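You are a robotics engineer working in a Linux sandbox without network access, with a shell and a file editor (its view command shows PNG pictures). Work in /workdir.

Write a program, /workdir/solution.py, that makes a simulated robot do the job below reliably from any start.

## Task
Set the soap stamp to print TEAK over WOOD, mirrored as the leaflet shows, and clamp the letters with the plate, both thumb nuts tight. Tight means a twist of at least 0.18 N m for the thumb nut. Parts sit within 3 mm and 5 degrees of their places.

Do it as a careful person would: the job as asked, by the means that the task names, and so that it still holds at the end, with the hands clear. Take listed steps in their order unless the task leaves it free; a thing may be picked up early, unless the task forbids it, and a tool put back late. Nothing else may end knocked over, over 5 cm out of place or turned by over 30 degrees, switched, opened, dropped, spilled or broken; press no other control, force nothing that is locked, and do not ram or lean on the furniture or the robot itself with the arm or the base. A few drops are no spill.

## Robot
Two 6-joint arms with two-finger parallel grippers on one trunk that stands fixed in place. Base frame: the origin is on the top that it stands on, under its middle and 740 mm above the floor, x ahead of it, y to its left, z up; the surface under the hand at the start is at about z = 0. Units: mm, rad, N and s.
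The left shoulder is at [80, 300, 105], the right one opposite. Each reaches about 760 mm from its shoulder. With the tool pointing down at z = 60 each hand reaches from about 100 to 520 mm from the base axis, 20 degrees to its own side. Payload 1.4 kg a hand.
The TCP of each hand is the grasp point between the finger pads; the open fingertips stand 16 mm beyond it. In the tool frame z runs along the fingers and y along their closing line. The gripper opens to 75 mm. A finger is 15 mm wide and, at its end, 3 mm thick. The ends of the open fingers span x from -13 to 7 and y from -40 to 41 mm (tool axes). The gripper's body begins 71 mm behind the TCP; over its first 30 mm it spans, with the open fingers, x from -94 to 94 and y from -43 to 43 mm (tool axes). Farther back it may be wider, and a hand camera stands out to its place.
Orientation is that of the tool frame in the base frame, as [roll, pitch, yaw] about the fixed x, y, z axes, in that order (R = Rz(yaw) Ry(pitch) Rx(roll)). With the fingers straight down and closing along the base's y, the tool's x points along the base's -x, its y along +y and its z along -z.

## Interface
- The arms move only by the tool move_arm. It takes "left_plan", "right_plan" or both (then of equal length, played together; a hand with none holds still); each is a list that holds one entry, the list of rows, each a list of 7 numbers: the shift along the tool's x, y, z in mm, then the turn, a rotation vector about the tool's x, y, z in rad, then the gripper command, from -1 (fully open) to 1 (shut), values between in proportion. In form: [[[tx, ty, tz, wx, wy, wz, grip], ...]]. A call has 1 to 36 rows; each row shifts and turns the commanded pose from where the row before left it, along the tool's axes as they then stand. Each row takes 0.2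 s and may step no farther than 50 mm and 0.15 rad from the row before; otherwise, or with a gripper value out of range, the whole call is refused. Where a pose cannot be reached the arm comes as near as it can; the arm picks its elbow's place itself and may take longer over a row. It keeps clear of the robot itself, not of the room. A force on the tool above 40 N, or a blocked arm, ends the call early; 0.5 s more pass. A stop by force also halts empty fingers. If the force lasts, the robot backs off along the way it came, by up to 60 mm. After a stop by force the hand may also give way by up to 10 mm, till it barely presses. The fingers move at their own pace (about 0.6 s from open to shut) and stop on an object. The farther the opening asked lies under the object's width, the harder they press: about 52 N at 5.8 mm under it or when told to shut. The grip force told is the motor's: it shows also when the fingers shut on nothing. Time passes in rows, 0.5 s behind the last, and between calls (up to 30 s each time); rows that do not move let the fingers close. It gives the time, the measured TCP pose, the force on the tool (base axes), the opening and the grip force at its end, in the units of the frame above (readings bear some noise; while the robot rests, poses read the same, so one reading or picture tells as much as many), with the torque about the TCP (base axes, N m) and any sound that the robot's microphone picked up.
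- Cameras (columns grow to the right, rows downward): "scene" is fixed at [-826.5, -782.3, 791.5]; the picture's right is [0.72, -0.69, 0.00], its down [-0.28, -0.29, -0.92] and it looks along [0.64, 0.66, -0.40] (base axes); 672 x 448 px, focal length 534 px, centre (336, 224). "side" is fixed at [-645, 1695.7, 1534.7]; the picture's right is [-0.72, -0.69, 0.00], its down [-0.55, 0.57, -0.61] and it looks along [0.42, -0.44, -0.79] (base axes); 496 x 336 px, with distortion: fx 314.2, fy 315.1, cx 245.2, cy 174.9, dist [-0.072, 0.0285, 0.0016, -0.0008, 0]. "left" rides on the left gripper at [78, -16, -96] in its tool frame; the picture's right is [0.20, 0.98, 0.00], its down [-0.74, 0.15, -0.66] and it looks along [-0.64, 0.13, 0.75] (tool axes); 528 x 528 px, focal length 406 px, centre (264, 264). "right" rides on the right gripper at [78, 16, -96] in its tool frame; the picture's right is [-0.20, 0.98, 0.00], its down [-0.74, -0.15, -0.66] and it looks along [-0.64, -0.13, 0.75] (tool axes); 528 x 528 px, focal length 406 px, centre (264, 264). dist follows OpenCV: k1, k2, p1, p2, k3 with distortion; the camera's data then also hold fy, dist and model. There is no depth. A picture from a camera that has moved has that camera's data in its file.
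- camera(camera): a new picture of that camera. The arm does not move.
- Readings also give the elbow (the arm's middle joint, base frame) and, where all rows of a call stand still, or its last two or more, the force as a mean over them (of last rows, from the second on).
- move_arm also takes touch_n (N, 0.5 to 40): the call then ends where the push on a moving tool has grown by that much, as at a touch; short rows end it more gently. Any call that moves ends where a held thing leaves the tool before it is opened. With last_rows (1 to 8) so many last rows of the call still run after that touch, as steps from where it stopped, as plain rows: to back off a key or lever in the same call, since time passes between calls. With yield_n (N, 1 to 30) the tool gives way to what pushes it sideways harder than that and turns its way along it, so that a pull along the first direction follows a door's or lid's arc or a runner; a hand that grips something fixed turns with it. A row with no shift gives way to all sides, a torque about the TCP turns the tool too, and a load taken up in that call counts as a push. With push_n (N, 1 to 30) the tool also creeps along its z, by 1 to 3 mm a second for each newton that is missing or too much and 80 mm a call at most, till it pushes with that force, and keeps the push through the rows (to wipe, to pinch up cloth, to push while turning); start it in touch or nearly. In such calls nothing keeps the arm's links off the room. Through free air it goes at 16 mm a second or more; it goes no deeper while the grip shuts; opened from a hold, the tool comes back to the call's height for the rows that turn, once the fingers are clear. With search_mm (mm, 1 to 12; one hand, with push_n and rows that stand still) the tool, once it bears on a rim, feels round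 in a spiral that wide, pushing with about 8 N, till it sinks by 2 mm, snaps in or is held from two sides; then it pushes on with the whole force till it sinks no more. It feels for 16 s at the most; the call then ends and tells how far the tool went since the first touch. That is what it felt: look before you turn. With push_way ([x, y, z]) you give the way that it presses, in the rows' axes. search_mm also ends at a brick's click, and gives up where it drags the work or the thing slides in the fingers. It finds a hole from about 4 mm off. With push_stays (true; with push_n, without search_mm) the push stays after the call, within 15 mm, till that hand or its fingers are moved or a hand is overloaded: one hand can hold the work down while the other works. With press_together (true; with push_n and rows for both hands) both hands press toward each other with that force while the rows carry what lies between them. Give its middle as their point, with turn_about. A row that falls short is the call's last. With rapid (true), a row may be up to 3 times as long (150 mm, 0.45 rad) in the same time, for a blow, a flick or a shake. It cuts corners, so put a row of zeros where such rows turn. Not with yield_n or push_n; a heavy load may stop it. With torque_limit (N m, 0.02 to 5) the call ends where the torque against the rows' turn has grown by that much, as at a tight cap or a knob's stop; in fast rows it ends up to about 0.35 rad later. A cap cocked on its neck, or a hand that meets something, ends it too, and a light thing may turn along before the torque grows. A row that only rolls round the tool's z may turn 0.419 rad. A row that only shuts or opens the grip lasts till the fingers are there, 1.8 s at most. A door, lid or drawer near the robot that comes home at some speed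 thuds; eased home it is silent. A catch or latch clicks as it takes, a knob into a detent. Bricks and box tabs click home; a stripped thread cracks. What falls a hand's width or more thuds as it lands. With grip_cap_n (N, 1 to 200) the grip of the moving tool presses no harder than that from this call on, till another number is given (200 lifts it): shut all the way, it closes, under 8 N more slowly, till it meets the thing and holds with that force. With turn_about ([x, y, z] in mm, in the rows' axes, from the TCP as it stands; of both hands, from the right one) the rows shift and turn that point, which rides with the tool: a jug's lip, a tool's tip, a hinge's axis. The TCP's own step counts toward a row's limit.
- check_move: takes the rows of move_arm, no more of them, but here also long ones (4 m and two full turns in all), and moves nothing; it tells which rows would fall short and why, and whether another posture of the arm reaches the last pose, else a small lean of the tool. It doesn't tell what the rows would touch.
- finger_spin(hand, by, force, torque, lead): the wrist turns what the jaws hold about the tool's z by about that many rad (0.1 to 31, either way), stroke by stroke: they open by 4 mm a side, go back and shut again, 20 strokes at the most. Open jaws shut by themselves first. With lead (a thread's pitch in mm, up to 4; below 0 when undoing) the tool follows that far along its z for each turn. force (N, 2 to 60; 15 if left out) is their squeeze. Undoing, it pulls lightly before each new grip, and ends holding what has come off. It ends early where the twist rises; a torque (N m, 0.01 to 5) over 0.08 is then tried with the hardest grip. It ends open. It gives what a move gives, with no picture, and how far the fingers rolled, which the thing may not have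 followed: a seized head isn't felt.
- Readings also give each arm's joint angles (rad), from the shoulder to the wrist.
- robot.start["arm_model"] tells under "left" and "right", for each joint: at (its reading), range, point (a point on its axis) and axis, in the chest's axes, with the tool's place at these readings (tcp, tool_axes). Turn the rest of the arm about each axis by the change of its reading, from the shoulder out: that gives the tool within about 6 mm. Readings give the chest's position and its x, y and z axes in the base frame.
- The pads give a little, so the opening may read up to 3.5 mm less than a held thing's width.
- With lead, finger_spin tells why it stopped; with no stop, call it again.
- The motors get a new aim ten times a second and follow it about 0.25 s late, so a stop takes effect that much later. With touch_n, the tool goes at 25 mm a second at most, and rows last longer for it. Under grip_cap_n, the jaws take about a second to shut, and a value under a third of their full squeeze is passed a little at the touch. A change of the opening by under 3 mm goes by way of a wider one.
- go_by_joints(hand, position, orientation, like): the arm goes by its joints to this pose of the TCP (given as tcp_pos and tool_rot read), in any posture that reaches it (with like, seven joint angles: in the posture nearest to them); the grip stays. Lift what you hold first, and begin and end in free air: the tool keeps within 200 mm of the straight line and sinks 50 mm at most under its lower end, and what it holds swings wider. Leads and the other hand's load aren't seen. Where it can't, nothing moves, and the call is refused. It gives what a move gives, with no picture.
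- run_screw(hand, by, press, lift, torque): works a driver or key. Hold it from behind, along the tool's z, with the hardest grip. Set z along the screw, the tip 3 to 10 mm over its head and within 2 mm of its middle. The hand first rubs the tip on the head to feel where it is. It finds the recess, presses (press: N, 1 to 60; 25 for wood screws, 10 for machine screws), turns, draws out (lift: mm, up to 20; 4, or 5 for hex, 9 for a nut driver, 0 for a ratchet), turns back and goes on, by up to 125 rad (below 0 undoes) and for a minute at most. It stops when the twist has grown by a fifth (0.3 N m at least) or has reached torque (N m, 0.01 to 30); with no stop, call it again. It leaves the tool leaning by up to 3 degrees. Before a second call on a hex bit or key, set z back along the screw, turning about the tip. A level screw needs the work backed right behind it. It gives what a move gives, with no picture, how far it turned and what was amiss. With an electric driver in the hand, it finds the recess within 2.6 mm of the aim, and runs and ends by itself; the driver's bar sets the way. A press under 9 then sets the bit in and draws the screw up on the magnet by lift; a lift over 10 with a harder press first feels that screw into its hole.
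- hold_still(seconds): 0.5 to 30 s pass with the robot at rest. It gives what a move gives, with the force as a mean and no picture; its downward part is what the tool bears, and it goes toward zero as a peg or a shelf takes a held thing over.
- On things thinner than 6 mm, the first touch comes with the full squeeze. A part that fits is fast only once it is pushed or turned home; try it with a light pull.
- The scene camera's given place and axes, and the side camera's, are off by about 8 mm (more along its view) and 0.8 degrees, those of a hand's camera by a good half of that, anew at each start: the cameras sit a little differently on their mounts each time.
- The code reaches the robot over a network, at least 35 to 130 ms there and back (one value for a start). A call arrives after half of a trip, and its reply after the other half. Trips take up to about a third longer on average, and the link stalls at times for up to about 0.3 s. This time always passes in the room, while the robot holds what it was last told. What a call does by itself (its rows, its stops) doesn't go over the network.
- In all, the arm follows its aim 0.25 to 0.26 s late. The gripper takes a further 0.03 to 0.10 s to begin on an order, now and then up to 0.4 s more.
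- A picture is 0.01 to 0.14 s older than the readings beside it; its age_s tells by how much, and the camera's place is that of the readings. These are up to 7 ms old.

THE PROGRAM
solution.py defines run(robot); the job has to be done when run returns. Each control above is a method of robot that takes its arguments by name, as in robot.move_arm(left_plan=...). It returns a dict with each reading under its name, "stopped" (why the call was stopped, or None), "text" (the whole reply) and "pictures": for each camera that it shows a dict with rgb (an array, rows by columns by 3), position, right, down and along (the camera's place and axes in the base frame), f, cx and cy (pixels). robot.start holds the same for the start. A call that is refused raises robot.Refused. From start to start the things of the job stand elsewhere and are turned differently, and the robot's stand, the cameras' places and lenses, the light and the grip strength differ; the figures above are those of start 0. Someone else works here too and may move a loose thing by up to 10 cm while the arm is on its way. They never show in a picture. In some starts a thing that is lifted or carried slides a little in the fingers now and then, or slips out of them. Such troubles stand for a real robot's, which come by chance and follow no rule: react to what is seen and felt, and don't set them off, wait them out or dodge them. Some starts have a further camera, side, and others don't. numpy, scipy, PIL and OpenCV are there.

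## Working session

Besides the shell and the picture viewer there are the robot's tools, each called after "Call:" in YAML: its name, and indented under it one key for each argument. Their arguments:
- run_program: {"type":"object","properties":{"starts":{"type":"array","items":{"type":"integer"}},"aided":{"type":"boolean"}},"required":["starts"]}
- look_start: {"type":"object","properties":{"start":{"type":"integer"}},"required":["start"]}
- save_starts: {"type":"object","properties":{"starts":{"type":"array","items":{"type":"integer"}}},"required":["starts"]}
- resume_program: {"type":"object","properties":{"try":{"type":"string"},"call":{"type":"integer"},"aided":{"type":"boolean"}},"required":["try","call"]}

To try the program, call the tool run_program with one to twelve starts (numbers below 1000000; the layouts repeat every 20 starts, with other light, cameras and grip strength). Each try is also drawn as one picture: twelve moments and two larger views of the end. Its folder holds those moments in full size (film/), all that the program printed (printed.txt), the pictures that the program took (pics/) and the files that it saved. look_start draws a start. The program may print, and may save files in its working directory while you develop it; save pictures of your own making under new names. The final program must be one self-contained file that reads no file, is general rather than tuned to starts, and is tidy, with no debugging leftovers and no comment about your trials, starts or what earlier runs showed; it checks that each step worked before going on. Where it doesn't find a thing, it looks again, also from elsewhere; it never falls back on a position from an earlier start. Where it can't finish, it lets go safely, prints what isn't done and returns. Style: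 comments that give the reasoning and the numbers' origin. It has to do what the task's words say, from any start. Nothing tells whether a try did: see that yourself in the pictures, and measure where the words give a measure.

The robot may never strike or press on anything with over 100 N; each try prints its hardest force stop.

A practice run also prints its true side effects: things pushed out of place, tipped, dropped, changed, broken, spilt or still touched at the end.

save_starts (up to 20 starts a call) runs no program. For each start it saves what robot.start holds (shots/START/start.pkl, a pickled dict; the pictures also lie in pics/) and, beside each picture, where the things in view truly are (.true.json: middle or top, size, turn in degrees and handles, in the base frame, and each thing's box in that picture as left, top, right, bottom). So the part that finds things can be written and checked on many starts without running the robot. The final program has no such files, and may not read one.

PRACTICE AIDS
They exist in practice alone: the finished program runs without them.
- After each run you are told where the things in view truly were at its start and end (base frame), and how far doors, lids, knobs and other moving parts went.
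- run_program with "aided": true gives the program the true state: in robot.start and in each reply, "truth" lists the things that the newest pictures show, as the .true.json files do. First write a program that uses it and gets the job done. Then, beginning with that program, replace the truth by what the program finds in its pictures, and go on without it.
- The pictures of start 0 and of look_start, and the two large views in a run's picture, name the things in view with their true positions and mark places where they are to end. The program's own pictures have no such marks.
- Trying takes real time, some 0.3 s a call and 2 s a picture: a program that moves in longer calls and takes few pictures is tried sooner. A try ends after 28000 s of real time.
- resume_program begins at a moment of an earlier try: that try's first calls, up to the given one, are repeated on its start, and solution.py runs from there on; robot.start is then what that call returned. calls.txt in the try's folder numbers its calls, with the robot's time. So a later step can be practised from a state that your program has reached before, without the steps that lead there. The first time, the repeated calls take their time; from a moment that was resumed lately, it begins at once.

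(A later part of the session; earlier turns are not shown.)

```bash
cd /workdir && cat src/j_steps.py
```

```text
# ----------------------------------------------------------------------------------------------
# The steps of the leaflet
# ----------------------------------------------------------------------------------------------

class Pocket:
    """A letter's place in the holder. All its frames are given in the holder's frame.

    The arms come to rest up to 1.5 mm off, but a pocket leaves 0.4 mm on each side of a foot. So
    a block goes in leaning: its lowest corner is put well inside the pocket, and slid into the
    pocket's corner. It leans away from the letters that are set, and by no more than lets the
    foot go all the way down.
    """

    LEAN = 7.5 * DEG
    # How far inside the corner is put: differently each time, as the same error would stop it again.
    INSIDES = np.array([(3, 3.8, 0), (3, 3.8, 0), (4, 5.3, 0), (2, 2.5, 0), (4, 3, 0), (2.5, 5.3, 0), (3, 3.8, 0)])

    def __init__(self, letter, x, y):
        self.letter, self.seat = letter, pose((x, y, -POCKET_DEPTH))
        self.outwards = np.array([-1, np.sign(y), 0])
        self.corner = np.array([x, y, 0]) + self.outwards * np.r_[POCKET_SIZE, 0] / 2
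        self.foot_corner = self.outwards * (BODY, FOOT, 0) / 2
        self.halves = [0, np.pi] if letter == "O" else [0]
        self.block = None

    def leaning(self, inside, height, lean=LEAN):
        """A block's frame with its lowest corner so far inside the pocket's corner, at that height."""
        return (pose(self.corner - inside * self.outwards + height * Z, turn(lean * np.cross(Z, self.outwards)))
                @ pose(-self.foot_corner))

    def shows_letter(self, shot, holder):
        """Whether the picture has the letter where it belongs; None if it can't tell.

        Seen from over 24 degrees aside, a block that has not sunk in shows its letter 3 mm off.
        There a letter matches by 0.55 at most, and in its right place by 0.7 or more.
        """
        frame = shot.seen_from_here(holder @ self.seat)
        scores = read_letter(shot, frame, shot.open_view())
        if not scores.any() or not np.cos(56 * DEG) < unit(inverse(frame)[:3, 3] - BODY_TOP * Z)[2] < np.cos(24 * DEG):
            return None
        dbg("note", "   letter", self.letter, scores[LETTERS.index(self.letter), 0], scores.max())  #DBG
        return bool(scores[LETTERS.index(self.letter), 0] > max(0.65, scores.max() - 0.04))


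class Guesses:
    """How far a part must lie from where it was seen to belong (x, y, yaw), learnt from each try."""

    def __init__(self, *spreads):
        draws = np.random.default_rng(0).normal(size=(3000, 3)) * 1.8
        self.offsets, self.odds = draws * spreads, np.exp(-np.sqrt(1 + (draws ** 2).sum(1)) * 1.5)

    def learn(self, offset, play, passed):
        near = np.exp(-0.5 * (((self.offsets - offset) / play) ** 2).sum(1))
        self.odds *= 0.02 + near if passed else 1 - 0.85 * near

    @property
    def best(self):
        return self.offsets[self.odds.argmax()]


class Job(Worker):
    """Each step takes the goal of its part first, and raises Setback unless it has checked its work."""

    def __init__(self, robot):
        super().__init__(robot)
        self.pockets = [Pocket(*slot) for slot in SLOTS]

    def see_holder(self, arm, shot):
        """The holder's frame as this picture has it, with the arm's present error in it; or None."""
        covering = [(shot.seen_from_here(thing.frame), thing.shape) for thing in self.bench.things]
        covering += [(shot.hand @ inverse(arm.grip), arm.held.shape)] if arm.held else []
        guess = shot.seen_from_here(self.bench.holder)
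        fit = fit_shape(shot, HOLDER, guess, weights(2, 2, 2, 0.012, 0.012, 0.012), 14, shot.open_view(covering), restarts=6)
        dbg("fit", "holder", shot, HOLDER, fit, guess)  #DBG
        return shot.camera @ fit.frame if fit.share > 0.55 and fit.matched > 24 else None

    def hover(self, arm, goal):
        """Brings the part over its goal. Returns which of the goal's frames, and the holder as seen from there."""
        choice = goal.costs(arm, self.bench.obstacles(), arm.grip[None])[1][0]
        self.go(arm, goal.ways[-1](goal.frames[choice] @ arm.grip))
        shot = arm.shoot()
        self.check_hold(arm, shot)
        if arm.slid:
            raise Setback("it has slid too far in the fingers")
        holder = self.see_holder(arm, shot)
        return choice, self.bench.holder if holder is None else holder

    def leave_in_place(self, arm, opening, frame):
        thing = arm.held
        arm.relax()
        self.let_go(arm, opening)
        thing.frame, thing.in_place = self.bench.holder @ frame, True
        return thing

    def views_of_holder(self, point, first=None):
        """Pictures of a place on the holder from unlike poses, each with the holder's frame in it."""
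        poses = []
        for arm in [first] * (first is not None) + [None] * 4:
            arm = arm or self.face(apply(self.bench.holder, point), poses, (32, 46))
            if arm is not None:
                shot = arm.shoot()
                holder = self.see_holder(arm, shot)
                if holder is not None:
                    yield shot, holder

    # The letters

    def letter_goal(self, pocket):
        holder = self.bench.holder
        # The block comes down beside its pocket, on the side where no letter stands yet.
        frame = holder @ pocket.leaning(0, -5)
        ways = [lambda tools: holder @ pocket.seat @ inverse(frame) @ tools,
                moved_by(holder[:3, :3] @ (pocket.outwards * (-2.7, -3.8, 0) + 4 * Z)), moved_by(15 * Z - 5 * holder[:3, 0])]
        return Goal([spun(frame, half) for half in pocket.halves], ways, BODY + 7, 26 * DEG)

    def set_letter(self, goal, pocket):
        if pocket.block is None:
            arm = self.fetch(BLOCK, goal, pocket.letter)
            for inside in pocket.INSIDES:
                choice, holder = self.hover(arm, goal)
                if self.insert(arm, pocket, holder, pocket.halves[choice], inside):
                    break
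                arm.lift(12)
            else:
                raise Setback("it does not go into its pocket")
            pocket.block = self.leave_in_place(arm, goal.opening, pocket.seat)
            arm.lift(30)
            self.check_letters([pocket], arm)
        if pocket.block is None:
            raise Setback("it does not stand right in its pocket")

    def insert(self, arm, pocket, holder, half, inside):
        """Feels the block's foot into its pocket. Returns whether it has sunk in."""

        def tool(inside, height, lean=pocket.LEAN):
            """The block is straightened only as far as the wrist gets."""
            tools = np.array([spun(holder @ pocket.leaning(inside, height, more), half) @ arm.grip
                              for more in np.linspace(lean, pocket.LEAN, 6)])
            return tools[np.argmax(arm.margin(tools) > 0.005)]

        def corner():
            return apply(inverse(holder) @ spun(arm.load, half), pocket.foot_corner)

        def tell(what):  #DBG
            dbg("note", "   ", what, (corner() - pocket.corner) * (-pocket.outwards + Z), "f", holder[:3, :3].T @ arm.force)  #DBG

        arm.glide(tool(inside, 4), pace=5)
        tell("over")  #DBG
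        # The sole meets the pocket's far rims when its corner is 2 mm deep.
        arm.glide(tool(inside, -6), pace=2.5, pressing=True)
        tell("touch")  #DBG
        touch = corner()[2]
        for beyond in (3.5, 5):
            # Pressed hard while it slides, the block would turn in the fingers.
            arm.glide(tool(inside / 2, touch - 0.2), tool(-beyond, touch - 1.2), pace=1.5, pressing=True)
            tell("slid")  #DBG
            arm.glide(tool(0.5 - beyond, touch - 4), tool(-1, touch - 9, pocket.LEAN / 3), pace=1.5, pressing=True)
            tell("down")  #DBG
            if corner()[2] < min(touch - 3.5, -4) or corner()[2] < -7:
                # Left leaning it could jam. The pocket's middle is 0.4 mm inside, and the arm trails.
                arm.glide(tool(0.9, corner()[2] - 2.5, 0), pace=1.5, pressing=True)
                tell("straight")  #DBG
                return True
            arm.glide(tool(inside / 2, touch + 0.5), pace=2, pressing=True)
        return False

    def check_letters(self, pockets, arm=None):
        """Looks till each letter is seen in its place. One that twice plainly isn't counts as loose again."""
        seen = set()
        for pocket in pockets:
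            views, misses = self.views_of_holder(apply(pocket.seat, BODY_TOP * Z), arm), 0
            while pocket not in seen and (view := next(views, None)):
                verdicts = {other: other.shows_letter(*view) for other in pockets if other not in seen}
                seen.update(filter(verdicts.get, verdicts))
                misses += verdicts[pocket] is False
            if pocket not in seen and misses > 1:
                block, pocket.block = pocket.block, None
                block.in_place, block.worth, block.looks, block.bad_grips = False, 0.0, [], []
                block.votes *= 0.9 * SURE / max(block.lead, SURE)       # it is to be read anew
                self.bench.search_anew(block.middle)

    # The plate

    def plate_goal(self):
        # The fingertips stand 2.5 mm under the plate, and so meet the holder first.
        return Goal([spun(shifted(self.bench.holder, 5 * Z), half) for half in (0, np.pi)], [moved_by(35 * Z)],
                    PLATE_SIZE[1] + 8, 20 * DEG)

    def set_plate(self, goal):
        plate = self.seek(PLATE)
        plan = self.plan_for(plate, goal)
        arm, grip = plan.arm, plan.grip
        # The plate will hide the holder. So the hand first looks at it from where it is to come back to.
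        half = (0, np.pi)[arm.margin(np.array(goal.frames) @ grip).argmax()]
        self.go(arm, arm.tool_at(arm.raised(arm.joints_for(spun(self.bench.holder, half) @ grip), arm.outline(), 90)[-1]))
        arm.set_opening(FULL_OPENING)
        holder = self.see_holder(arm, arm.shoot())
        holder = spun(self.bench.holder if holder is None else holder, half)
        self.take(plate, plan)
        self.go(arm, shifted(holder, 36 * Z) @ arm.grip)
        self.feel_down(arm, lying_flat(*holder[:3, 3], yaw_of(holder)))
        self.leave_in_place(arm, goal.opening, pose(PLATE_SEAT * Z))
        arm.lift(40)
        for shot, holder in self.views_of_holder(np.zeros(3), arm):
            seat = shot.seen_from_here(shifted(holder, PLATE_SEAT * Z))
            view = shot.open_view([(shot.seen_from_here(thing.frame), BLOCK) for thing in self.bench.all(BLOCK)])
            fit = fit_shape(shot, PLATE, seat, weights(1, 1, 4, 0.03, 0.03, 0.01), 8, view, restarts=4)
            dbg("fit", "seated", shot, PLATE, fit, seat)  #DBG
            # Caught on a stud or on the letters, an end of it would be 14 mm higher.
            if fit.share > 0.55 and np.abs(apply(inverse(seat) @ fit.frame, PLATE.corners) - PLATE.corners).max() < 6:
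                return
        plate.in_place = False
        raise Setback("it does not lie flat on the letters' feet")

    def feel_down(self, arm, holder):
        """Lowers the plate over the letters and then the studs, by steps of 3 mm: about 6 N at most.

        Where it doesn't sink, it is lifted a little and tried at the likeliest place that is left.
        """
        guesses, passed, offset = Guesses(0.8, 0.8, 0.25 * DEG), False, np.zeros(3)
        over_letters, over_studs = np.array([1.2, 0.65, 0.8 * DEG]), np.array([0.55, 0.55, 0.35 * DEG])

        def measure():
            there = inverse(holder) @ arm.load
            return np.r_[there[:2, 3], yaw_of(there)], there[2, 3] + abs(there[2, 0]) * STUD_X

        def tool(offset, height):
            return holder @ lying_flat(*offset[:2], height, offset[2]) @ arm.grip

        self.check_hold(arm, arm.shoot())
        arm.glide(tool(offset, 29.5), pace=3)
        for _ in range(60):
            _, before = measure()
            arm.glide(tool(offset, apply(inverse(holder), arm.load[:3, 3])[2] - 3), pace=2, pressing=True)
            if before < STUD_TOP + 3:       # where only one end bears, the plate tips in the fingers
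                self.measure_hold(arm, arm.shoot())
            at, height = measure()
            dbg("note", "   feel", at * (1, 1, 1 / DEG), height, "f", holder[:3, :3].T @ arm.force)  #DBG
            if height < 8:
                arm.glide(tool(at, 2), pace=2, pressing=True)
                return
            if not passed and height < 21:
                passed = True
                guesses.learn(at, over_letters, True)
                offset = guesses.best
            if before - height < 1.2:
                guesses.learn(at, over_studs if passed else over_letters, False)
                offset = guesses.best
                arm.glide(tool(at, height + 1.8), tool(offset, height + 1.8), tool(offset, height + 0.8), pace=2, pressing=True)
        arm.glide(tool(at, 36), pace=3)
        raise Setback("it does not go down over the letters and studs")

    # The thumb nuts

    def nut_goal(self, side):
        top = self.bench.holder @ pose((side * STUD_X, 0, STUD_TOP))
        # Only from beyond the holder's end does the camera see that end past the plate.
        return Goal([spun(top, flat * FLAT) for flat in range(12)], [moved_by(22 * Z)], NUT_OPENING, 4 * DEG,
                    camera_side=side * self.bench.holder[:3, 0])

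    def set_nut(self, goal, side):
        arm = self.fetch(NUT, goal)
        for spread in (0.6, 0.9, 1.3):
            choice, holder = self.hover(arm, goal)
            top = lying_flat(*apply(holder, (side * STUD_X, 0, STUD_TOP)), yaw_of(goal.frames[choice]))
            if self.find_stud(arm, top, Guesses(spread, spread, 0)):
                break
            arm.lift(10)
        else:
            raise Setback("it does not find the stud")
        turned = self.wind(arm, NUT_TURNS * 1.5)
        # Tight over 2.5 mm too early, it is cocked on the thread; never tight, it has not taken hold.
        if not NUT_TURNS - 5 * np.pi < turned < NUT_TURNS * 1.5:
            self.wind(arm, -min(turned, NUT_TURNS) - np.pi)
            arm.lift(12)
            raise Setback("it does not run down the thread")
        self.leave_in_place(arm, NUT_OPENING, pose((side * STUD_X, 0, PLATE_SEAT + PLATE_SIZE[2])))

    @staticmethod
    def find_stud(arm, top, guesses):
        """Taps the nut on the stud's end till it sinks on, which is by 2 mm. Dragged, it would turn in the fingers."""

        def tap(offset, depth):
            here = apply(inverse(top), arm.load[:3, 3])
            clear = max(here[2], depth + 6)
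            arm.glide(*[top @ pose(point) @ arm.grip for point in ((*here[:2], clear), (*offset, clear))], pace=3)
            arm.glide(top @ pose((*offset, depth)) @ arm.grip, pace=2, pressing=True)
            return apply(inverse(top), arm.load[:3, 3])

        # Well off the middle the collar surely lands on the stud, which tells the height of its end.
        touches = [tap((4.5, 0), -4.5)[2]]
        for _ in range(22):
            at = tap(guesses.best[:2], max(touches[-3:]) - 3.6)
            dbg("note", "   stud", touches[-1], at, "f", arm.force)  #DBG
            if at[2] < np.median(touches[-3:]) - 1.25:
                return True
            touches.append(at[2])
            guesses.learn(np.r_[at[:2], 0], np.array([0.5, 0.5, 1]), False)
        return False

    def wind(self, arm, angle):
        """Turns the nut stroke by stroke, by that angle (clockwise) or till it is tight. Returns how far."""
        axis, start, sense = arm.load[:3, 3], arm.tool, np.sign(angle)

        def tool(spin, sink=0.0):
            return shifted(turn_about(axis, -sense * spin * Z) @ start, -sink * Z)

        def stroke(end, pressed, **options):
            sink = sense * min(turned, NUT_TURNS) * THREAD / (2 * np.pi) + pressed
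            spins = np.linspace(at, end, 2 + int(abs(end - at) / 0.1))[1:]
            return arm.glide(*[tool(spin, sink) for spin in spins], **options)

        # A stroke goes as far round as the wrist gets, and ends where the fingers will meet two flats again.
        room, points = self.bench.obstacles(), hand_points(NUT_OPENING)
        first, last = (way * FLAT * len(list(itertools.takewhile(
            lambda there: np.isfinite(strain(arm, there, []) + crowding(room, points, there, [], 0)),
            [tool(way * flats * FLAT) for flats in range(1, 8)]))) for way in (-1, 1))
        at, turned = 0.0, 0.0
        for _ in range(130):
            if at > last - 0.05:
                arm.set_opening(NUT_OPENING)
                stroke(first, 0, pace=42, torque_limit=2)
                arm.set_opening(0)
                at = first
                if not arm.closed_on(NUT_WIDTH):
                    arm.held = None
                    self.let_go(arm, NUT_OPENING)
                    self.bench.search_anew(axis)
                    raise Setback("the nut has fallen off the stud")
            # Till the thread has taken hold, the nut is pressed down. The hand stops a quarter of a
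            # second late, so the last turn is made slowly.
            slow = sense > 0 and turned > NUT_TURNS - 0.9
            end = last if slow or sense < 0 else min(last, at + NUT_TURNS - 0.6 - turned)
            stopped = stroke(end, 2 * (sense > 0 and turned < 5), pace=18 if slow else 42, pressing=True,
                             torque_limit=TIGHT if sense > 0 else 1.5)
            tight = stopped and sense > 0 and self.stands_twist(arm)
            now = min(np.linspace(at, end, 300), key=lambda spin: norm(difference(tool(spin), arm.tool)[3:]))
            at, turned = now, turned + now - at
            dbg("note", "   stroke", turned, stopped, arm.width, arm.torque)  #DBG
            if tight or turned > abs(angle):
                return turned
        raise Failure("a thumb nut does not turn")

    @staticmethod
    def stands_twist(arm):
        """Whether the nut holds the wrist back by 2 degrees, which takes 0.24 N m. Turning freely it trails by under 1."""
        arm.aim = arm.reading       # after a stop on the torque, that is the command
        arm.send([[0, 0, 0, 0, 0, DEG, arm.order]] * 4 + [[0] * 6 + [arm.order]] * 2, pressing=True)
        dbg("note", "   twist", difference(arm.reading, arm.aim) * (1, 1, 1, 57.3, 57.3, 57.3), arm.torque, arm.force, arm.width)  #DBG
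        return difference(arm.reading, arm.aim)[5] > 2 * DEG

    # The whole

    def steps(self):
        """Yields what is to be done next, as its name, method, goal and further arguments."""
        for _ in range(3):
            for pocket in self.pockets:
                if pocket.block is None:
                    yield f"letter {pocket.letter}", self.set_letter, self.letter_goal(pocket), pocket
            dbg("state", self, "letters")  #DBG
            self.check_letters(self.pockets)
            if all(pocket.block for pocket in self.pockets):
                break
        else:
            raise Failure("the letters do not stay in their pockets")
        yield "plate", self.set_plate, self.plate_goal()
        dbg("state", self, "plate")  #DBG
        for side in (-1, 1):
            yield "thumb nut", self.set_nut, self.nut_goal(side), side


def run(robot):
    job = Job(robot)
    undone = [f"letter {letter}" for letter, _, _ in SLOTS] + ["plate", "thumb nut", "thumb nut"]
    try:
        job.survey()
        dbg("state", job, "survey")  #DBG
        for name, *step in job.steps():
            job.persist(*step)
            if name in undone:
                undone.remove(name)
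    except (Failure, Setback) as trouble:
        print(f"Stopped, as {trouble}. Not done: {', '.join(undone)}.")
    job.withdraw()
```

```bash
cd /workdir && cat src/i_job.py
```

```text
# ----------------------------------------------------------------------------------------------
# Getting to know the bench, and taking and carrying things
# ----------------------------------------------------------------------------------------------

class Failure(Exception):
    """The job can't be finished."""


class Worker:
    """Both arms with their cameras: what every step of the job has in common."""

    def __init__(self, robot):
        self.robot, self.bench = robot, Bench()
        self.arms = [Arm(robot, side, self.bench) for side in ("right", "left")]
        self.holder_views = []      # arm, joint readings and fit of each calibration picture
        self.search_poses = []

    def go(self, arm, tool):
        for other in self.arms:
            if other is not arm:
                other.park()
        arm.travel(tool)

    # Calibration

    def survey(self):
        """Looks round from near the arms' bases, as the leaflet and the wall may stand anywhere farther out."""
        shots = []
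        for arm in self.arms:
            own = [arm.shoot()]
            for place in ((25, 240, 160), (50, 240, 160), (75, 240, 160), (65, 130, 140), (35, 130, 140), (5, 130, 140)):
                arm.travel(arm.facing(*place))
                own.append(arm.shoot())
            arm.hand, arm.open_shot = fit_fingers(own).frame, own[0]
            for shot in own:
                arm.place_camera(shot)
            # The fingers are of a neutral dark grey.
            fingers = cv2.erode(own[0].finger_mask(), np.ones((9, 9), np.uint8)) > 0
            arm.white = np.median([shot.raw[fingers].mean(0) for shot in own], axis=0)
            for shot in own:
                shot.balance(arm.white)
            shots += [(arm, shot) for shot in own]
        score, holder = search_flat([shot for _, shot in shots], HOLDER, HOLDER_TOP, (350, 0), 350)[0]
        if score < 0.4:
            raise Failure("the holder is not to be seen")
        # The stamp faces the one who sets it.
        self.bench.set_holder(holder if holder[:2, 1] @ holder[:2, 3] > 0 else holder @ pose(rotation=turn(np.pi * Z)))
        for arm in self.arms[::-1]:
            shots += [(arm, shot) for shot in self.view_holder(arm)]
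        self.bench.things.append(Thing(PLATE, self.bench.on_rests))
        self.bench.search_anew()
        for arm, shot in shots:
            arm.place_camera(shot)
            self.bench.take_in(shot, shot.open_view())
        dbg("survey", self)  #DBG

    def view_holder(self, arm):
        """Calibrates an arm on pictures of the holder from five unlike poses."""
        shots, poses, good = [], [], 0
        while good < 5 and len(poses) < 12:
            if self.face(self.bench.holder[:3, 3], poses, (15, 45), arms=[arm]) is None:
                continue
            shot = arm.shoot()
            shots.append(shot)
            guess = self.bench.holder
            if good < 2:
                guess = search_flat([shot], HOLDER, HOLDER_TOP, guess[:2, 3], 60)[0][1]
                guess = guess @ pose(rotation=turn(np.pi * Z * (guess[:3, 1] @ self.bench.holder[:3, 1] < 0)))
            fit = fit_shape(shot, HOLDER, shot.seen_from_here(guess), weights(10, 10, 15, 0.06, 0.06, 0.07), 25, restarts=12)
            dbg("fit", "calib", shot, HOLDER, fit)  #DBG
            if fit.share > 0.75 and fit.matched > 80:
                good += 1
                self.holder_views.append((arm, shot.joints, fit))
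                self.calibrate()
        if good < 2:
            raise Failure(f"the {arm.side} hand's camera does not make out the holder")
        return shots

    def calibrate(self):
        """Finds the joints' offsets and the holder's place that agree best with all its pictures."""
        spreads, usual = np.tile(ERROR_SPREADS, 2), np.tile(USUAL_ERRORS, 2)
        # Beside the fit's own error there is the play of the joints: 0.4 mm and 0.002 rad.
        play = np.diag(np.square([0.4] * 3 + [0.002] * 3))
        roots = [np.linalg.cholesky(np.linalg.inv(np.linalg.inv(fit.information + 1e-6 * np.eye(6)) + play)).T
                 for _, _, fit in self.holder_views]

        def misses(values):
            holder = lying_flat(*values[-3:-1], HOLDER_TOP, values[-1])
            errors = dict(zip(self.arms, values[:-3].reshape(2, -1)))
            return np.concatenate([(values[:-3] - usual) / spreads] + [
                root @ difference(fit.frame, arm.hand @ inverse(arm.tool_at(joints, errors[arm])) @ holder)
                for root, (arm, joints, fit) in zip(roots, self.holder_views)])

        start = np.r_[self.arms[0].errors, self.arms[1].errors, self.bench.holder[:2, 3], yaw_of(self.bench.holder)]
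        values = least_squares(misses, start, loss="soft_l1", f_scale=2, x_scale=np.r_[spreads, 10, 10, 0.04], max_nfev=25).x
        for arm, errors in zip(self.arms, values[:-3].reshape(2, -1)):
            arm.errors = errors
        self.bench.set_holder(lying_flat(*values[-3:-1], HOLDER_TOP, values[-1]))
        dbg("calib", self, misses(values))  #DBG

    # Looking

    def look(self, arm, target=None):
        """Takes a picture and brings the bench up to date. Returns whether it shows the target."""
        shot = arm.shoot()
        return self.bench.take_in(shot, self.view_past_load(arm, shot), target)

    @staticmethod
    def view_past_load(arm, shot):
        if arm.held is None:
            return shot.open_view()
        return shot.open_view([(shot.hand @ inverse(arm.grip), arm.held.shape)], 13)

    def face(self, point, earlier, slants, arms=None, **wishes):
        """Brings an open hand's camera before a point, and returns that arm, if any gets there.

        The pose is unlike the earlier ones, and is added to them.
        """
        for _ in range(3):
            arm, tool = choose_view(arms or self.arms, self.bench, point, earlier, slants, **wishes)
            if arm is None:
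                break
            earlier.append(tool)
            try:
                self.go(arm, tool)
            except Setback:
                continue
            if arm.width < FULL_OPENING - 5:
                arm.set_opening(FULL_OPENING)
            return arm
        earlier.append(np.eye(4))
        return None

    def look_at(self, thing):
        """Its face tells which part it is; how it lies is better seen from above."""
        normal = Z if thing.looks else unit(thing.frame[:3, 2] + 0.3 * Z)
        arm = self.face(thing.middle, thing.looks, (20, 32), normal=normal)
        return arm is not None and self.look(arm, thing)

    def search_further(self):
        """Looks at the nearest part of the bench that has not been searched. Returns whether there is any."""
        bench = self.bench
        cells, wanted = bench.cells[bench.wanting > 0], bench.wanting.copy()
        if len(cells):
            point = cells[np.linalg.norm(cells - bench.last_loss, axis=1).argmin()]
            arm = self.face(point, self.search_poses, (20, 45), searching=True)
            # A part is at least as large as a cell, and the next search covers what this one skips.
            near = np.linalg.norm(bench.cells - point, axis=1) < (35 if arm else 70)
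            if arm is not None:
                self.look(arm)
            bench.wanting -= near & (bench.wanting == wanted)
        return len(cells) > 0

    def seek(self, shape, letter=None):
        """A loose thing of that shape and letter. Reads doubtful letters, then searches the bench."""
        for _ in range(2):
            while True:
                things = self.bench.loose(shape)
                fitting = [thing for thing in things if thing.known and thing.letter == letter]
                if fitting:
                    # One that has fallen on the holder is in the way there.
                    return max(fitting, key=lambda thing: (self.bench.ground_at(thing.middle) > BOARD_TOP,
                                                           -len(thing.bad_grips), thing.upright, thing.worth))
                doubtful = sorted((thing for thing in things if not thing.known), reverse=True,
                                  key=lambda thing: (thing.letter == letter, -len(thing.looks), thing.worth))
                unread = [thing for thing in doubtful if len(thing.looks) < 2 + thing.upright]
                # A lying block is stood up to be read; one that seems to bear another letter only at the last.
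                lying = [thing for thing in doubtful if not thing.upright and thing.worth > 0.0015]
                likely = [thing for thing in lying if thing.letter == letter or thing.lead < 2 * SURE]
                if unread:
                    self.look_at(unread[0])
                elif likely:
                    return likely[0]
                elif not self.search_further():
                    break
            if lying:
                return lying[0]
            self.bench.search_anew(self.bench.last_loss)
        raise Failure("the next part is not to be found")

    # Taking and setting down

    def plan_for(self, thing, goal):
        plan = Planner(self.arms, self.bench, thing, goal).choose_grip()
        dbg("plan", thing, plan)  #DBG
        if plan is None:
            self.look_at(thing)
            raise Setback("no hand can take it")
        return plan

    def take(self, thing, plan, letter=None):
        """Closes in on a thing, looking anew at each stage since it may be moved meanwhile, and lifts it."""
        arm, grip, opening = plan.arm, plan.grip @ plan.approach.skew, plan.approach.opening
        planned = thing.frame
        # Drawn back along its fingers, the hand has the thing in view however it is tilted.
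        room, points = self.bench.obstacles(), hand_points(FULL_OPENING)
        lookouts = [planned @ grip @ pose(-back * Z) for back in (65, 50, 35)]
        lookouts = [tool for tool in lookouts if arm.margin(tool) > SAFE_MARGIN and crowding(room, points, tool, []) < 1]
        try:
            self.go(arm, (lookouts + [planned @ grip @ pose(-STRAIGHT * Z)])[0])
        except Setback:
            thing.bad_grips.append((arm.side, planned @ grip))
            raise
        for stage in range(4):
            if not self.look(arm, thing):
                thing.worth = 0.0
                if thing in self.bench.things:
                    thing.bad_grips.append((arm.side, planned @ grip))
                    if not self.look_at(thing) and len(thing.bad_grips) > 2 and thing in self.bench.things:
                        self.bench.things.remove(thing)
                raise Setback("it is not where it was")
            change = difference(planned, thing.frame)
            dbg("take", thing, change)  #DBG
            if norm(change[:3]) > 25 or norm(change[3:]) > 0.3 or thing.known and thing.letter != letter:
                raise Setback("it lies otherwise than it seemed to")
            ready = drawn_back(thing.frame @ grip)
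            if stage and norm(difference(arm.tool, ready)[:3]) < 5:
                break
            arm.order_opening(opening)
            arm.travel(ready, opening)
        if self.bench.obstacles(thing)(placed(self.bench.settled(thing) @ grip, hand_points(opening))) < plan.approach.room - 1.2:
            raise Setback("there is no room for the fingers")
        goal = thing.frame @ grip
        arm.glide(goal @ pose(-12 * Z), goal, pace=5)
        miss = difference(arm.tool, goal)
        if norm(miss[:3]) < 4:
            arm.set_opening(0)
        dbg("grip", arm, miss)  #DBG
        if not arm.closed_on(GRIPS[thing.shape].width):
            thing.bad_grips.append((arm.side, goal))
            self.let_go(arm, opening + 4)
            raise Setback("the fingers did not close on it")
        arm.held = thing
        arm.grip = arm.first_grip = plan.grip @ inverse(goal) @ arm.tool
        self.bench.things.remove(thing)
        arm.lift(12)
        self.check_hold(arm, arm.shoot())

    def measure_hold(self, arm, shot, loose=1):
        """Measures how the thing lies in the fingers, where it may slide by about loose mm. Returns whether it is seen."""
        shape = arm.held.shape
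        guess = shot.hand @ inverse(arm.grip)
        # Its like would be taken for a part of it, and the letters stand out of the plate's windows.
        view = shot.open_view([(shot.seen_from_here(thing.frame), thing.shape)
                               for thing in self.bench.things if thing.shape in (shape, BLOCK)])
        # The pads fix it along their closing line and against turning about any other line.
        to_tool = np.kron(np.eye(2), arm.grip[:3, :3].T)
        trust = to_tool.T @ weights(1.5 * loose, 1.0, 1.0 * loose, 0.02, 0.03 * loose, 0.02) @ to_tool
        fit = fit_shape(shot, shape, guess, trust, 8 * loose, view, restarts=3 * loose)
        dbg("fit", "hold", shot, shape, fit, guess)  #DBG
        seen = (fit.share > 0.4 or fit.matched > 50) and not arm.dropped
        if seen:
            arm.grip = inverse(fit.frame) @ shot.hand
        return seen

    def check_hold(self, arm, shot):
        if not (self.measure_hold(arm, shot) or self.measure_hold(arm, shot, 5)):
            raise Setback("the thing is not seen in the fingers")

    def let_go(self, arm, opening):
        """Opens the fingers where they are and draws them back."""
        if arm.held is not None:
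            arm.held.frame, arm.held.worth = arm.load, 0.002
            self.bench.things.append(arm.held)
            arm.held = None
        arm.set_opening(opening)
        back = drawn_back(arm.tool)
        arm.glide(back if arm.margin(back) > 0 else shifted(arm.tool, 10 * Z))

    def set_down(self, arm, goal):
        """Sets what the hand holds on a free spot, chosen with the next grip in mind."""
        thing, opening = arm.held, GRIPS[arm.held.shape].opening
        for _ in range(4):
            tool = Planner(self.arms, self.bench, thing, goal).choose_spot([(arm, arm.grip, 0.0)])[2]
            if tool is None:
                break
            grip, spot = arm.grip, tool @ inverse(arm.grip)
            ground = apply(spot, thing.shape.corners)[:, 2].min()
            thing.bad_spots.append(spot[:3, 3])
            self.go(arm, shifted(tool, 15 * Z))
            shot = arm.shoot()
            self.check_hold(arm, shot)
            self.bench.take_in(shot, self.view_past_load(arm, shot))
            tool = shifted(tool, (ground - apply(tool @ inverse(arm.grip), thing.shape.corners)[:, 2].min()) * Z)
            free = crowding(self.bench.obstacles(), arm.outline(opening), shifted(tool, 4 * Z), [], 0)
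            if norm(difference(grip, arm.grip)[3:]) < 0.1 and np.isfinite(free):
                # The arm gives about 0.6 mm for each newton, so it needs no stop on the force.
                arm.glide(shifted(tool, 8 * Z), shifted(tool, -4 * Z), pace=3, pressing=True)
                dbg("down", arm, tool)  #DBG
                arm.glide(shifted(arm.tool, -0.5 * Z), pace=4, pressing=True)
                self.let_go(arm, opening + 4)
                # From an edge it drops onto a face.
                standing = lying_flat(*thing.frame[:2, 3], ground, yaw_of(thing.frame))
                thing.frame = standing if thing.frame[2, 2] > 0.5 else thing.shape.levelled(thing.frame)
                thing.looks, thing.bad_grips, thing.bad_spots = [], [], []
                return
        raise Setback("there is no free spot to set a part down")

    def fetch(self, shape, goal, letter=None):
        """Returns an arm that holds such a thing in a grip that can bring it to the goal."""
        for _ in range(5):
            thing = self.seek(shape, letter)
            plan = self.plan_for(thing, goal)
            self.take(thing, plan, letter)
            if plan.direct and thing.known:
                return plan.arm
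            self.set_down(plan.arm, goal)
        raise Setback("it does not come to lie well in the hand")

    def persist(self, step, goal, *arguments):
        """Tries a step till it works. After a setback the hands are emptied, so that it can begin anew."""
        for _ in range(12):
            try:
                for arm in self.arms:
                    self.empty(arm, goal)
                return step(goal, *arguments)
            except Setback as setback:
                trouble = setback
                dbg("note", "SETBACK", setback)  #DBG
        raise Failure(trouble)

    def empty(self, arm, goal):
        if arm.dropped:
            arm.held = None
            self.bench.search_anew(arm.tool[:3, 3])
        if arm.held is not None:
            self.set_down(arm, goal)

    def withdraw(self):
        """Lets go of anything still held, low over what is under it, and brings the hands clear."""
        for arm in self.arms:
            with contextlib.suppress(Setback):
                if arm.held is not None and not arm.dropped:
                    lowest = apply(arm.load, arm.held.shape.corners)[:, 2].min()
                    lower = shifted(arm.tool, (self.bench.ground_at(arm.tool[:3, 3]) - lowest - 2) * Z)
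                    arm.send(arm.rows_through([forward(arm.side, arm.joints_for(lower))], 5), touch_n=6)
                    self.let_go(arm, arm.width + 12)
            try:
                arm.park()
            except Setback:
                arm.held = None
                arm.lift(60)
```

```bash
cd /workdir && cat src/g_arm.py; cat /tmp/t4.py /tmp/t8.py /tmp/t6.py
```

```text
# ----------------------------------------------------------------------------------------------
# An arm
# ----------------------------------------------------------------------------------------------

TRAVEL_HEIGHT = 72.0        # for the lowest point in the hand: the set letters reach up to 53 mm
PAD = np.array([-1.5, 0.0, 11.0])       # middle of the part of the pads that grips, in the tool's frame
SAFE_MARGIN = 0.035         # rad from a joint's limit; the commanded pose is known to about 0.01


# Where an arm truly is differs from its readings by offsets of the six joints, a nudge of the tool
# and a nudge of the whole arm. Gravity bends the shoulder down and tips the trunk a little.
USUAL_ERRORS = np.r_[0, 0.015, 0, 0, 0, 0, 1.3, 0, -1.5, 0, 0, 0, 0, 0, 0, 0, -0.014, 0]
ERROR_SPREADS = np.r_[[0.025] * 6, [0.8] * 3, [0.003] * 3, 5, 3, 2, 0.005, 0.01, 0.015]


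class Setback(Exception):
    """A step went wrong, but can be begun anew."""


class Arm:
    """Poses are true ones, as well as the calibration knows them, unless they are called readings."""

    def __init__(self, robot, side, bench):
        self.robot, self.side, self.bench = robot, side, bench
        self.errors = USUAL_ERRORS
        self.hand, self.white = inverse(MOUNT[side]), np.ones(3)
        self.order = -1.0                   # the gripper's command
        self.held, self.grip = None, None   # the thing in the hand, and the tool's pose in its frame
        self.first_grip = None              # that pose as the fingers closed
        self.take_readings(robot.start)
        self.aim = self.reading             # the reading that the present command should give
        self.astray = False                 # whether the last move ended far from its aim
        self.open_shot = None               # any picture with the fingers open

    def take_readings(self, reply):
        position, angles = reply[self.side + "_tcp_pos"], reply[self.side + "_tool_rot"]
        self.reading = pose(position, Rotation.from_euler("xyz", angles).as_matrix())
        self.width = reply[self.side + "_width"]
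        self.force, self.torque = np.array(reply[self.side + "_ft_force"]), np.array(reply[self.side + "_torque"])

    def tool_at(self, joints, errors=None):
        errors = self.errors if errors is None else errors
        return nudged(nudged(np.eye(4), errors[12:]) @ forward(self.side, joints + errors[:6]), errors[6:12])

    def joints_for(self, tools):
        of_tool, of_arm = (inverse(nudged(np.eye(4), nudge)) for nudge in (self.errors[6:12], self.errors[12:]))
        return backward(self.side, of_arm @ tools @ of_tool) - self.errors[:6]

    @property
    def joints(self):
        return backward(self.side, self.reading)

    @property
    def tool(self):
        return self.tool_at(self.joints)

    @property
    def load(self):
        """The frame of the thing in the hand."""
        return self.tool @ inverse(self.grip)

    @property
    def dropped(self):
        return self.held is not None and self.width < 6

    def closed_on(self, width):
        """The pads give: the opening may read up to 3.5 mm less than the width."""
        return -4.5 < self.width - width < 2

    @property
    def slid(self):
        """Whether the thing has moved so far in the fingers that it has to be taken anew."""
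        return (norm(apply(self.grip, PAD) - apply(self.first_grip, PAD)) > 5.5
                or norm(difference(self.grip, self.first_grip)[3:]) > 14 * DEG)

    def margin(self, tools):
        joints = self.joints_for(tools)
        return np.minimum(joints - LOWEST, HIGHEST - joints).min(-1)

    def keeps_off_robot(self, tools):
        """Whether the forearm stays clear of the mast, and the hand of the other arm."""
        other = BASE[self.side][:2] * (1, -1)
        wrists = tools[..., :3, 3] - tools[..., :3, :3] @ WRIST_TO_TCP
        room = np.minimum(*(np.linalg.norm(place[..., :2] - other, axis=-1) for place in (wrists, tools[..., :3, 3])))
        return (room > 220) & (self.joints_for(tools)[..., 0] < 80 * DEG)

    def outline(self, opening=None):
        """The points of the hand and of what it holds, in the tool's frame."""
        points = hand_points(self.width if opening is None else opening)
        if self.held is None:
            return points
        load = apply(inverse(self.grip), np.vstack([self.held.shape.corners, self.held.shape.edges[::5, :3]]))
        return np.vstack([points, np.c_[load, np.zeros(len(load))]])

    # Pictures

    def shoot(self):
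        shot = Shot(self.robot.camera(camera=self.side)["pictures"][self.side], self.side, self.width, self.white)
        self.reading = shot.reading @ inverse(MOUNT[self.side])
        self.place_camera(shot)
        return shot

    def place_camera(self, shot):
        shot.hand = self.hand
        shot.joints = backward(self.side, shot.reading @ inverse(MOUNT[self.side]))
        shot.camera = self.tool_at(shot.joints) @ inverse(self.hand)

    # Moves

    def send(self, rows, pressing=False, **options):
        """Plays rows, 36 to a call. Returns the last reply; its "stopped" tells of an early end."""
        for start in range(0, len(rows), 36):
            part = [[float(value) for value in row] for row in rows[start:start + 36]]
            try:
                reply = self.robot.move_arm(**{self.side + "_plan": [part]}, **options)
            except self.robot.Refused as refusal:
                raise Setback(refusal) from refusal
            self.take_readings(reply)
            way = [self.aim]
            for row in part:
                way += [nudged(way[-1], np.array(row[:6]) * share) for share in np.linspace(0, 1, 9)[1:]]
            if reply["stopped"]:    # the command stays on the rows' line, as far as the tool got
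                self.aim = min(way, key=lambda there: norm(difference(there, self.reading) * (1, 1, 1, 300, 300, 300)))
                break
            self.aim = way[-1]
        # The soft joints come to rest about 1 mm off at random, and more with a load. So the aim
        # is drawn only part of the way to where they rest, unless the arm has found its own way.
        lag = difference(self.aim, self.reading)
        dbg("lag", self, lag, reply)  #DBG
        self.astray = norm(lag[:3]) > 14 or norm(lag[3:]) > 0.07
        self.aim = nudged(self.aim, lag * (1 if self.astray else 0 if pressing else 0.4))
        return reply

    def rows_through(self, readings, pace):
        """Rows from the commanded pose through these poses, slower at both ends. Pace is in mm a row."""
        poses = [self.aim, *readings]
        steps = [difference(a, b) for a, b in zip(poses, poses[1:])]
        lengths = np.r_[0, np.cumsum([max(norm(s[:3]), 300 * norm(s[3:]), 1e-6) for s in steps])]
        marks = [0.0]
        while marks[-1] < lengths[-1]:
            marks.append(marks[-1] + min(pace, 6 + 0.7 * marks[-1], 4 + 0.45 * (lengths[-1] - marks[-1])))
        rows, here = [], self.aim
        for mark in np.array(marks[1:]) * lengths[-1] / marks[-1]:
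            i = min(np.searchsorted(lengths, mark, side="right"), len(steps)) - 1
            there = nudged(poses[i], steps[i] * (mark - lengths[i]) / (lengths[i + 1] - lengths[i]))
            rows.append([*difference(here, there), self.order])
            here = there
        return rows

    def glide(self, *tools, pace=12.0, **options):
        """A short move in straight lines. Returns whether it ended at a limit of the torque."""
        if self.margin(np.array(tools)).min() < 0:
            raise Setback("that pose is out of reach")
        rows = self.rows_through([forward(self.side, self.joints_for(tool)) for tool in tools], pace)
        stopped = self.send(rows + [[0] * 6 + [self.order]], **options)["stopped"]
        if stopped and ("torque_limit" not in options or self.dropped):
            raise Setback(stopped)
        return bool(stopped)

    def lift(self, height):
        points = np.zeros((1, 4))
        way = self.raised(self.joints, points, self.tool[2, 3] + height)
        self.send(self.rows_through([forward(self.side, joints) for joints in way[1:]], 12) + [[0] * 6 + [self.order]])
        if self.dropped:
            raise Setback("it has slipped out of the fingers")

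    def relax(self):
        """Takes the command back to where the tool is, so that it presses on nothing."""
        self.glide(self.tool, pace=4, pressing=True)

    def order_opening(self, opening):
        """The fingers go to that opening during the next move."""
        self.order = float(np.clip(1 - opening / (FULL_OPENING / 2), -1, 1))

    def set_opening(self, opening):
        self.order_opening(opening)
        self.send([[0] * 6 + [self.order]], pressing=True)

    def raised(self, joints, points, height=TRAVEL_HEIGHT):
        """Joint angles step by step up to that height: straight up, or else from the shoulder."""
        way = [joints]
        while len(way) < 40:
            tool = self.tool_at(way[-1])
            lacking = height - clearance(placed(tool, points))
            if lacking < 1:
                break
            higher = shifted(tool, min(lacking, 8) * Z)
            way.append(self.joints_for(higher) if self.margin(higher) > SAFE_MARGIN else way[-1] - (0, 0.015, 0, 0, 0, 0))
        return way

    def route(self, goal, opening=None):
        """Joint angles up, over and down to the goal that keep off all known things, or None."""
        points, room = self.outline(opening), self.bench.obstacles(self.held)
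        # Within a few millimetres sideways there is no need to go up first.
        height = TRAVEL_HEIGHT if norm((goal - self.tool)[:2, 3]) > 45 or norm(difference(self.tool, goal)[3:]) > 0.3 else 0
        up, down = self.raised(self.joints, points, height), self.raised(self.joints_for(goal), points, height)[::-1]

        def room_at(joints):
            return room(placed(self.tool_at(joints), points))

        def drawn_in(joints, radius):
            middle = backward(self.side, pose(BASE[self.side] + (radius, 0, 50), DOWN))
            return np.r_[joints[0], middle[1:5], joints[5]]

        if any(room_at(joints) < min(1.0, room_at(end) - 1) for way, end in ((up, up[0]), (down, down[-1])) for joints in way):
            return None
        needed = min(10, room_at(up[-1]) - 1, room_at(down[0]) - 1)
        detours = [[]] + [[drawn_in(joints, radius) for joints in ends] for radius in (300, 230, 150)
                          for ends in ([down[0]], [up[-1]], [up[-1], down[0]])]
        for detour in detours:
            corners, over = [up[-1], *detour, down[0]], []
            for a, b in zip(corners, corners[1:]):
                over += [self.raised(joints, points, height)[-1]
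                         for joints in np.linspace(a, b, 2 + int(np.abs(b - a).max() / 0.05))[1:]]
            if all(room_at(joints) > needed for joints in over):
                return up[1:] + over + down[1:]
        return None

    def travel(self, goal, opening=None):
        way = self.route(goal, opening) if self.margin(goal) > 0 else None
        if way is None:
            raise Setback("there is no free way")
        rows = self.rows_through([forward(self.side, joints) for joints in way], 42.0 if self.held is None else 30.0)
        reply = self.send(rows + [[0] * 6 + [self.order]] * 2)
        if reply["stopped"] or self.astray:
            raise Setback(reply["stopped"] or "the arm does not get there")

    def facing(self, azimuth, radius, height):
        """Fingers down, by the readings, at a place round the arm's base. The azimuth counts inwards."""
        swing = turn(HANDED[self.side] * azimuth * DEG * Z)
        reading = pose(BASE[self.side] * (1, 1, 0) + swing @ (radius, 0, height), swing @ DOWN)
        return self.tool_at(backward(self.side, reading))

    def park(self):
        """Out of the other arm's way, and clear of the work and of the wall."""
        room, points = self.bench.obstacles(), hand_points(FULL_OPENING)
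        goal = max((self.facing(azimuth, 170, 160) for azimuth in (-40, -20, 0)),
                   key=lambda tool: min(10, room(placed(tool, points))))
        if norm(self.tool[:3, 3] - goal[:3, 3]) > 40:
            self.travel(goal)
import glob,re,numpy as np
rows=[]
for f in sorted(glob.glob('runs/02[02]_*/log.txt')+glob.glob('runs/019_*/log.txt')):
    L=open(f).read().split('\n');cur=None
    for l in L:
        m=re.match(r'\[c(\d+) p(\d+) t\d+\]\s+(over|touch|slid|down|straight) \[(.*?)\] f \[(.*?)\]',l)
        if m:
            v=np.array(m[4].split(),float);F=np.array(m[5].split(),float)
            if m[3]=='over': cur=dict(run=f[5:16],c=int(m[1]),downs=[],ok=None,hf=hf);rows.append(cur)
            elif m[3]=='touch': cur['touch']=(v[2],F[2])
            elif m[3]=='down': cur['downs'].append((v,F[2]))
            elif m[3]=='straight': cur['st']=v
        m=re.search(r'fit holder ([\d.]+) (\d+)',l)
        if m: hf=float(m[1]),int(m[2])
        m=re.search(r'letter (\w) ([\d.]+) ([\d.]+)',l)
        if m and cur and cur['ok'] is None: cur['ok']=float(m[2])
print(len(rows))
T=np.array([r['touch'] for r in rows if 'touch' in r]);print('touch with f>5',np.percentile(T[T[:,1]>5,0],[0,1,5,50,95,99,100]),(T[:,1]>5).sum())
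acc=[r for r in rows if r['ok'] is not None and r['downs']]
D=np.array([r['downs'][-1][0][2] for r in acc]);print('accepted',len(D),np.percentile(D,[0,1,5,25,50,75,95,99,100]))
for r in rows:
    if r['downs'] and (r['ok'] is None or r['downs'][-1][0][2]>-6 or len(r['downs'])>1): print(r['run'],r['c'],'touch',r['touch'],[(tuple(float(x) for x in d[0]),float(d[1])) for d in r['downs']],r['ok'],r['hf'])
import glob,re,numpy as np
np.set_printoptions(precision=2,suppress=True)
rows=[]
for f in sorted(glob.glob('runs/02[02]_*/log.txt')+glob.glob('runs/019_*/log.txt')):
    for l in open(f):
        m=re.match(r'\[c(\d+) p(\d+) t\d+\]\s+(over|touch|slid|down|straight) \[(.*?)\] f \[(.*?)\]',l)
        if m:
            v=np.array(m[4].split(),float);F=np.array(m[5].split(),float)
            if m[3]=='touch': t=v,F;n=0
            if m[3]=='slid': s=v,F
            if m[3]=='down':
                rows.append(np.r_[n,t[0][2],t[1][2],s[0][2]-t[0][2],s[1][2],s[0][:2],v[2]-t[0][2],v[:2]]);n+=1
R=np.array(rows);R=R[(R[:,1]<1)]
for n in (0,1):
  for lo,hi in((-9,-1),(-1,0),(0,1),(1,2),(2,3),(3,9)):
    s=R[(R[:,0]==n)&(R[:,4]>=lo)&(R[:,4]<hi)]
    if len(s): print(n,'slid f',(lo,hi),len(s),'failed',(s[:,7]>-3).sum(),'touch z,f',s[:,1:3].mean(0),'dz',s[:,3].mean().round(2),s[:,3].std().round(2),'xy',s[:,5:7].mean(0),'min',s[:,5:7].min(0))
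for lo,hi in((-9,3),(3,5),(5,7),(7,9),(9,11),(11,19)):
    s=R[(R[:,0]==0)&(R[:,2]>=lo)&(R[:,2]<hi)];print('touch f',(lo,hi),len(s),(s[:,7]>-3).sum(),s[:,1].mean().round(2),s[:,4].mean().round(2))
def dbg(*a):pass
exec(open('/workdir/dev/lib.py').read())
import re,os
for run in sorted(os.path.basename(p) for p in glob.glob('runs/022_*')+glob.glob('runs/020_*')):
    L=open(f'runs/{run}/log.txt').read().split('\n');M={m['pic']:m for m in load_run(run)};k=0;ev=[]
    for l in L:
        m=re.match(r'\[c(\d+) p(\d+) t\d+\]\s+(over|down) \[(.*?)\] f',l)
        if m and m[3]=='over': ev.append([int(m[2]),k,False,None])
        if m and m[3]=='down': ev[-1][3]=m[4]
        m=re.search(r'letter (\w) ([\d.]+) ([\d.]+)',l)
        if m and ev and k<8 and m[1]==SLOTS[k][0] and not ev[-1][2]: ev[-1][2]=True;k+=1
    for pic,k,ok,dn in ev:
        m=M[pic];b=Bench();b.set_holder(m['holder'])
        if k>7: continue
        for c,f,l,ip in m['things']:
            if ip: t=Thing(_SH[c],f);t.in_place=True;b.things.append(t)
        p=Pocket(*SLOTS[k]);room=b.obstacles();g=m['grip'];tool=m['camera']@m['hand']
        half=min(p.halves,key=lambda h:norm(difference(spun(b.holder@p.seat,h)@g,tool)[3:]))
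        r=[room(placed(spun(b.holder@F,half)@g,hand_points(14.5))) for F in (p.leaning(p.INSIDES[0],-2),p.leaning(0,-5),p.seat)]
        print(run,pic,k,ok,*['%.1f'%x for x in r],(tool[:3,0]@b.holder[:3,:2]).round(1).tolist(),dn)
```

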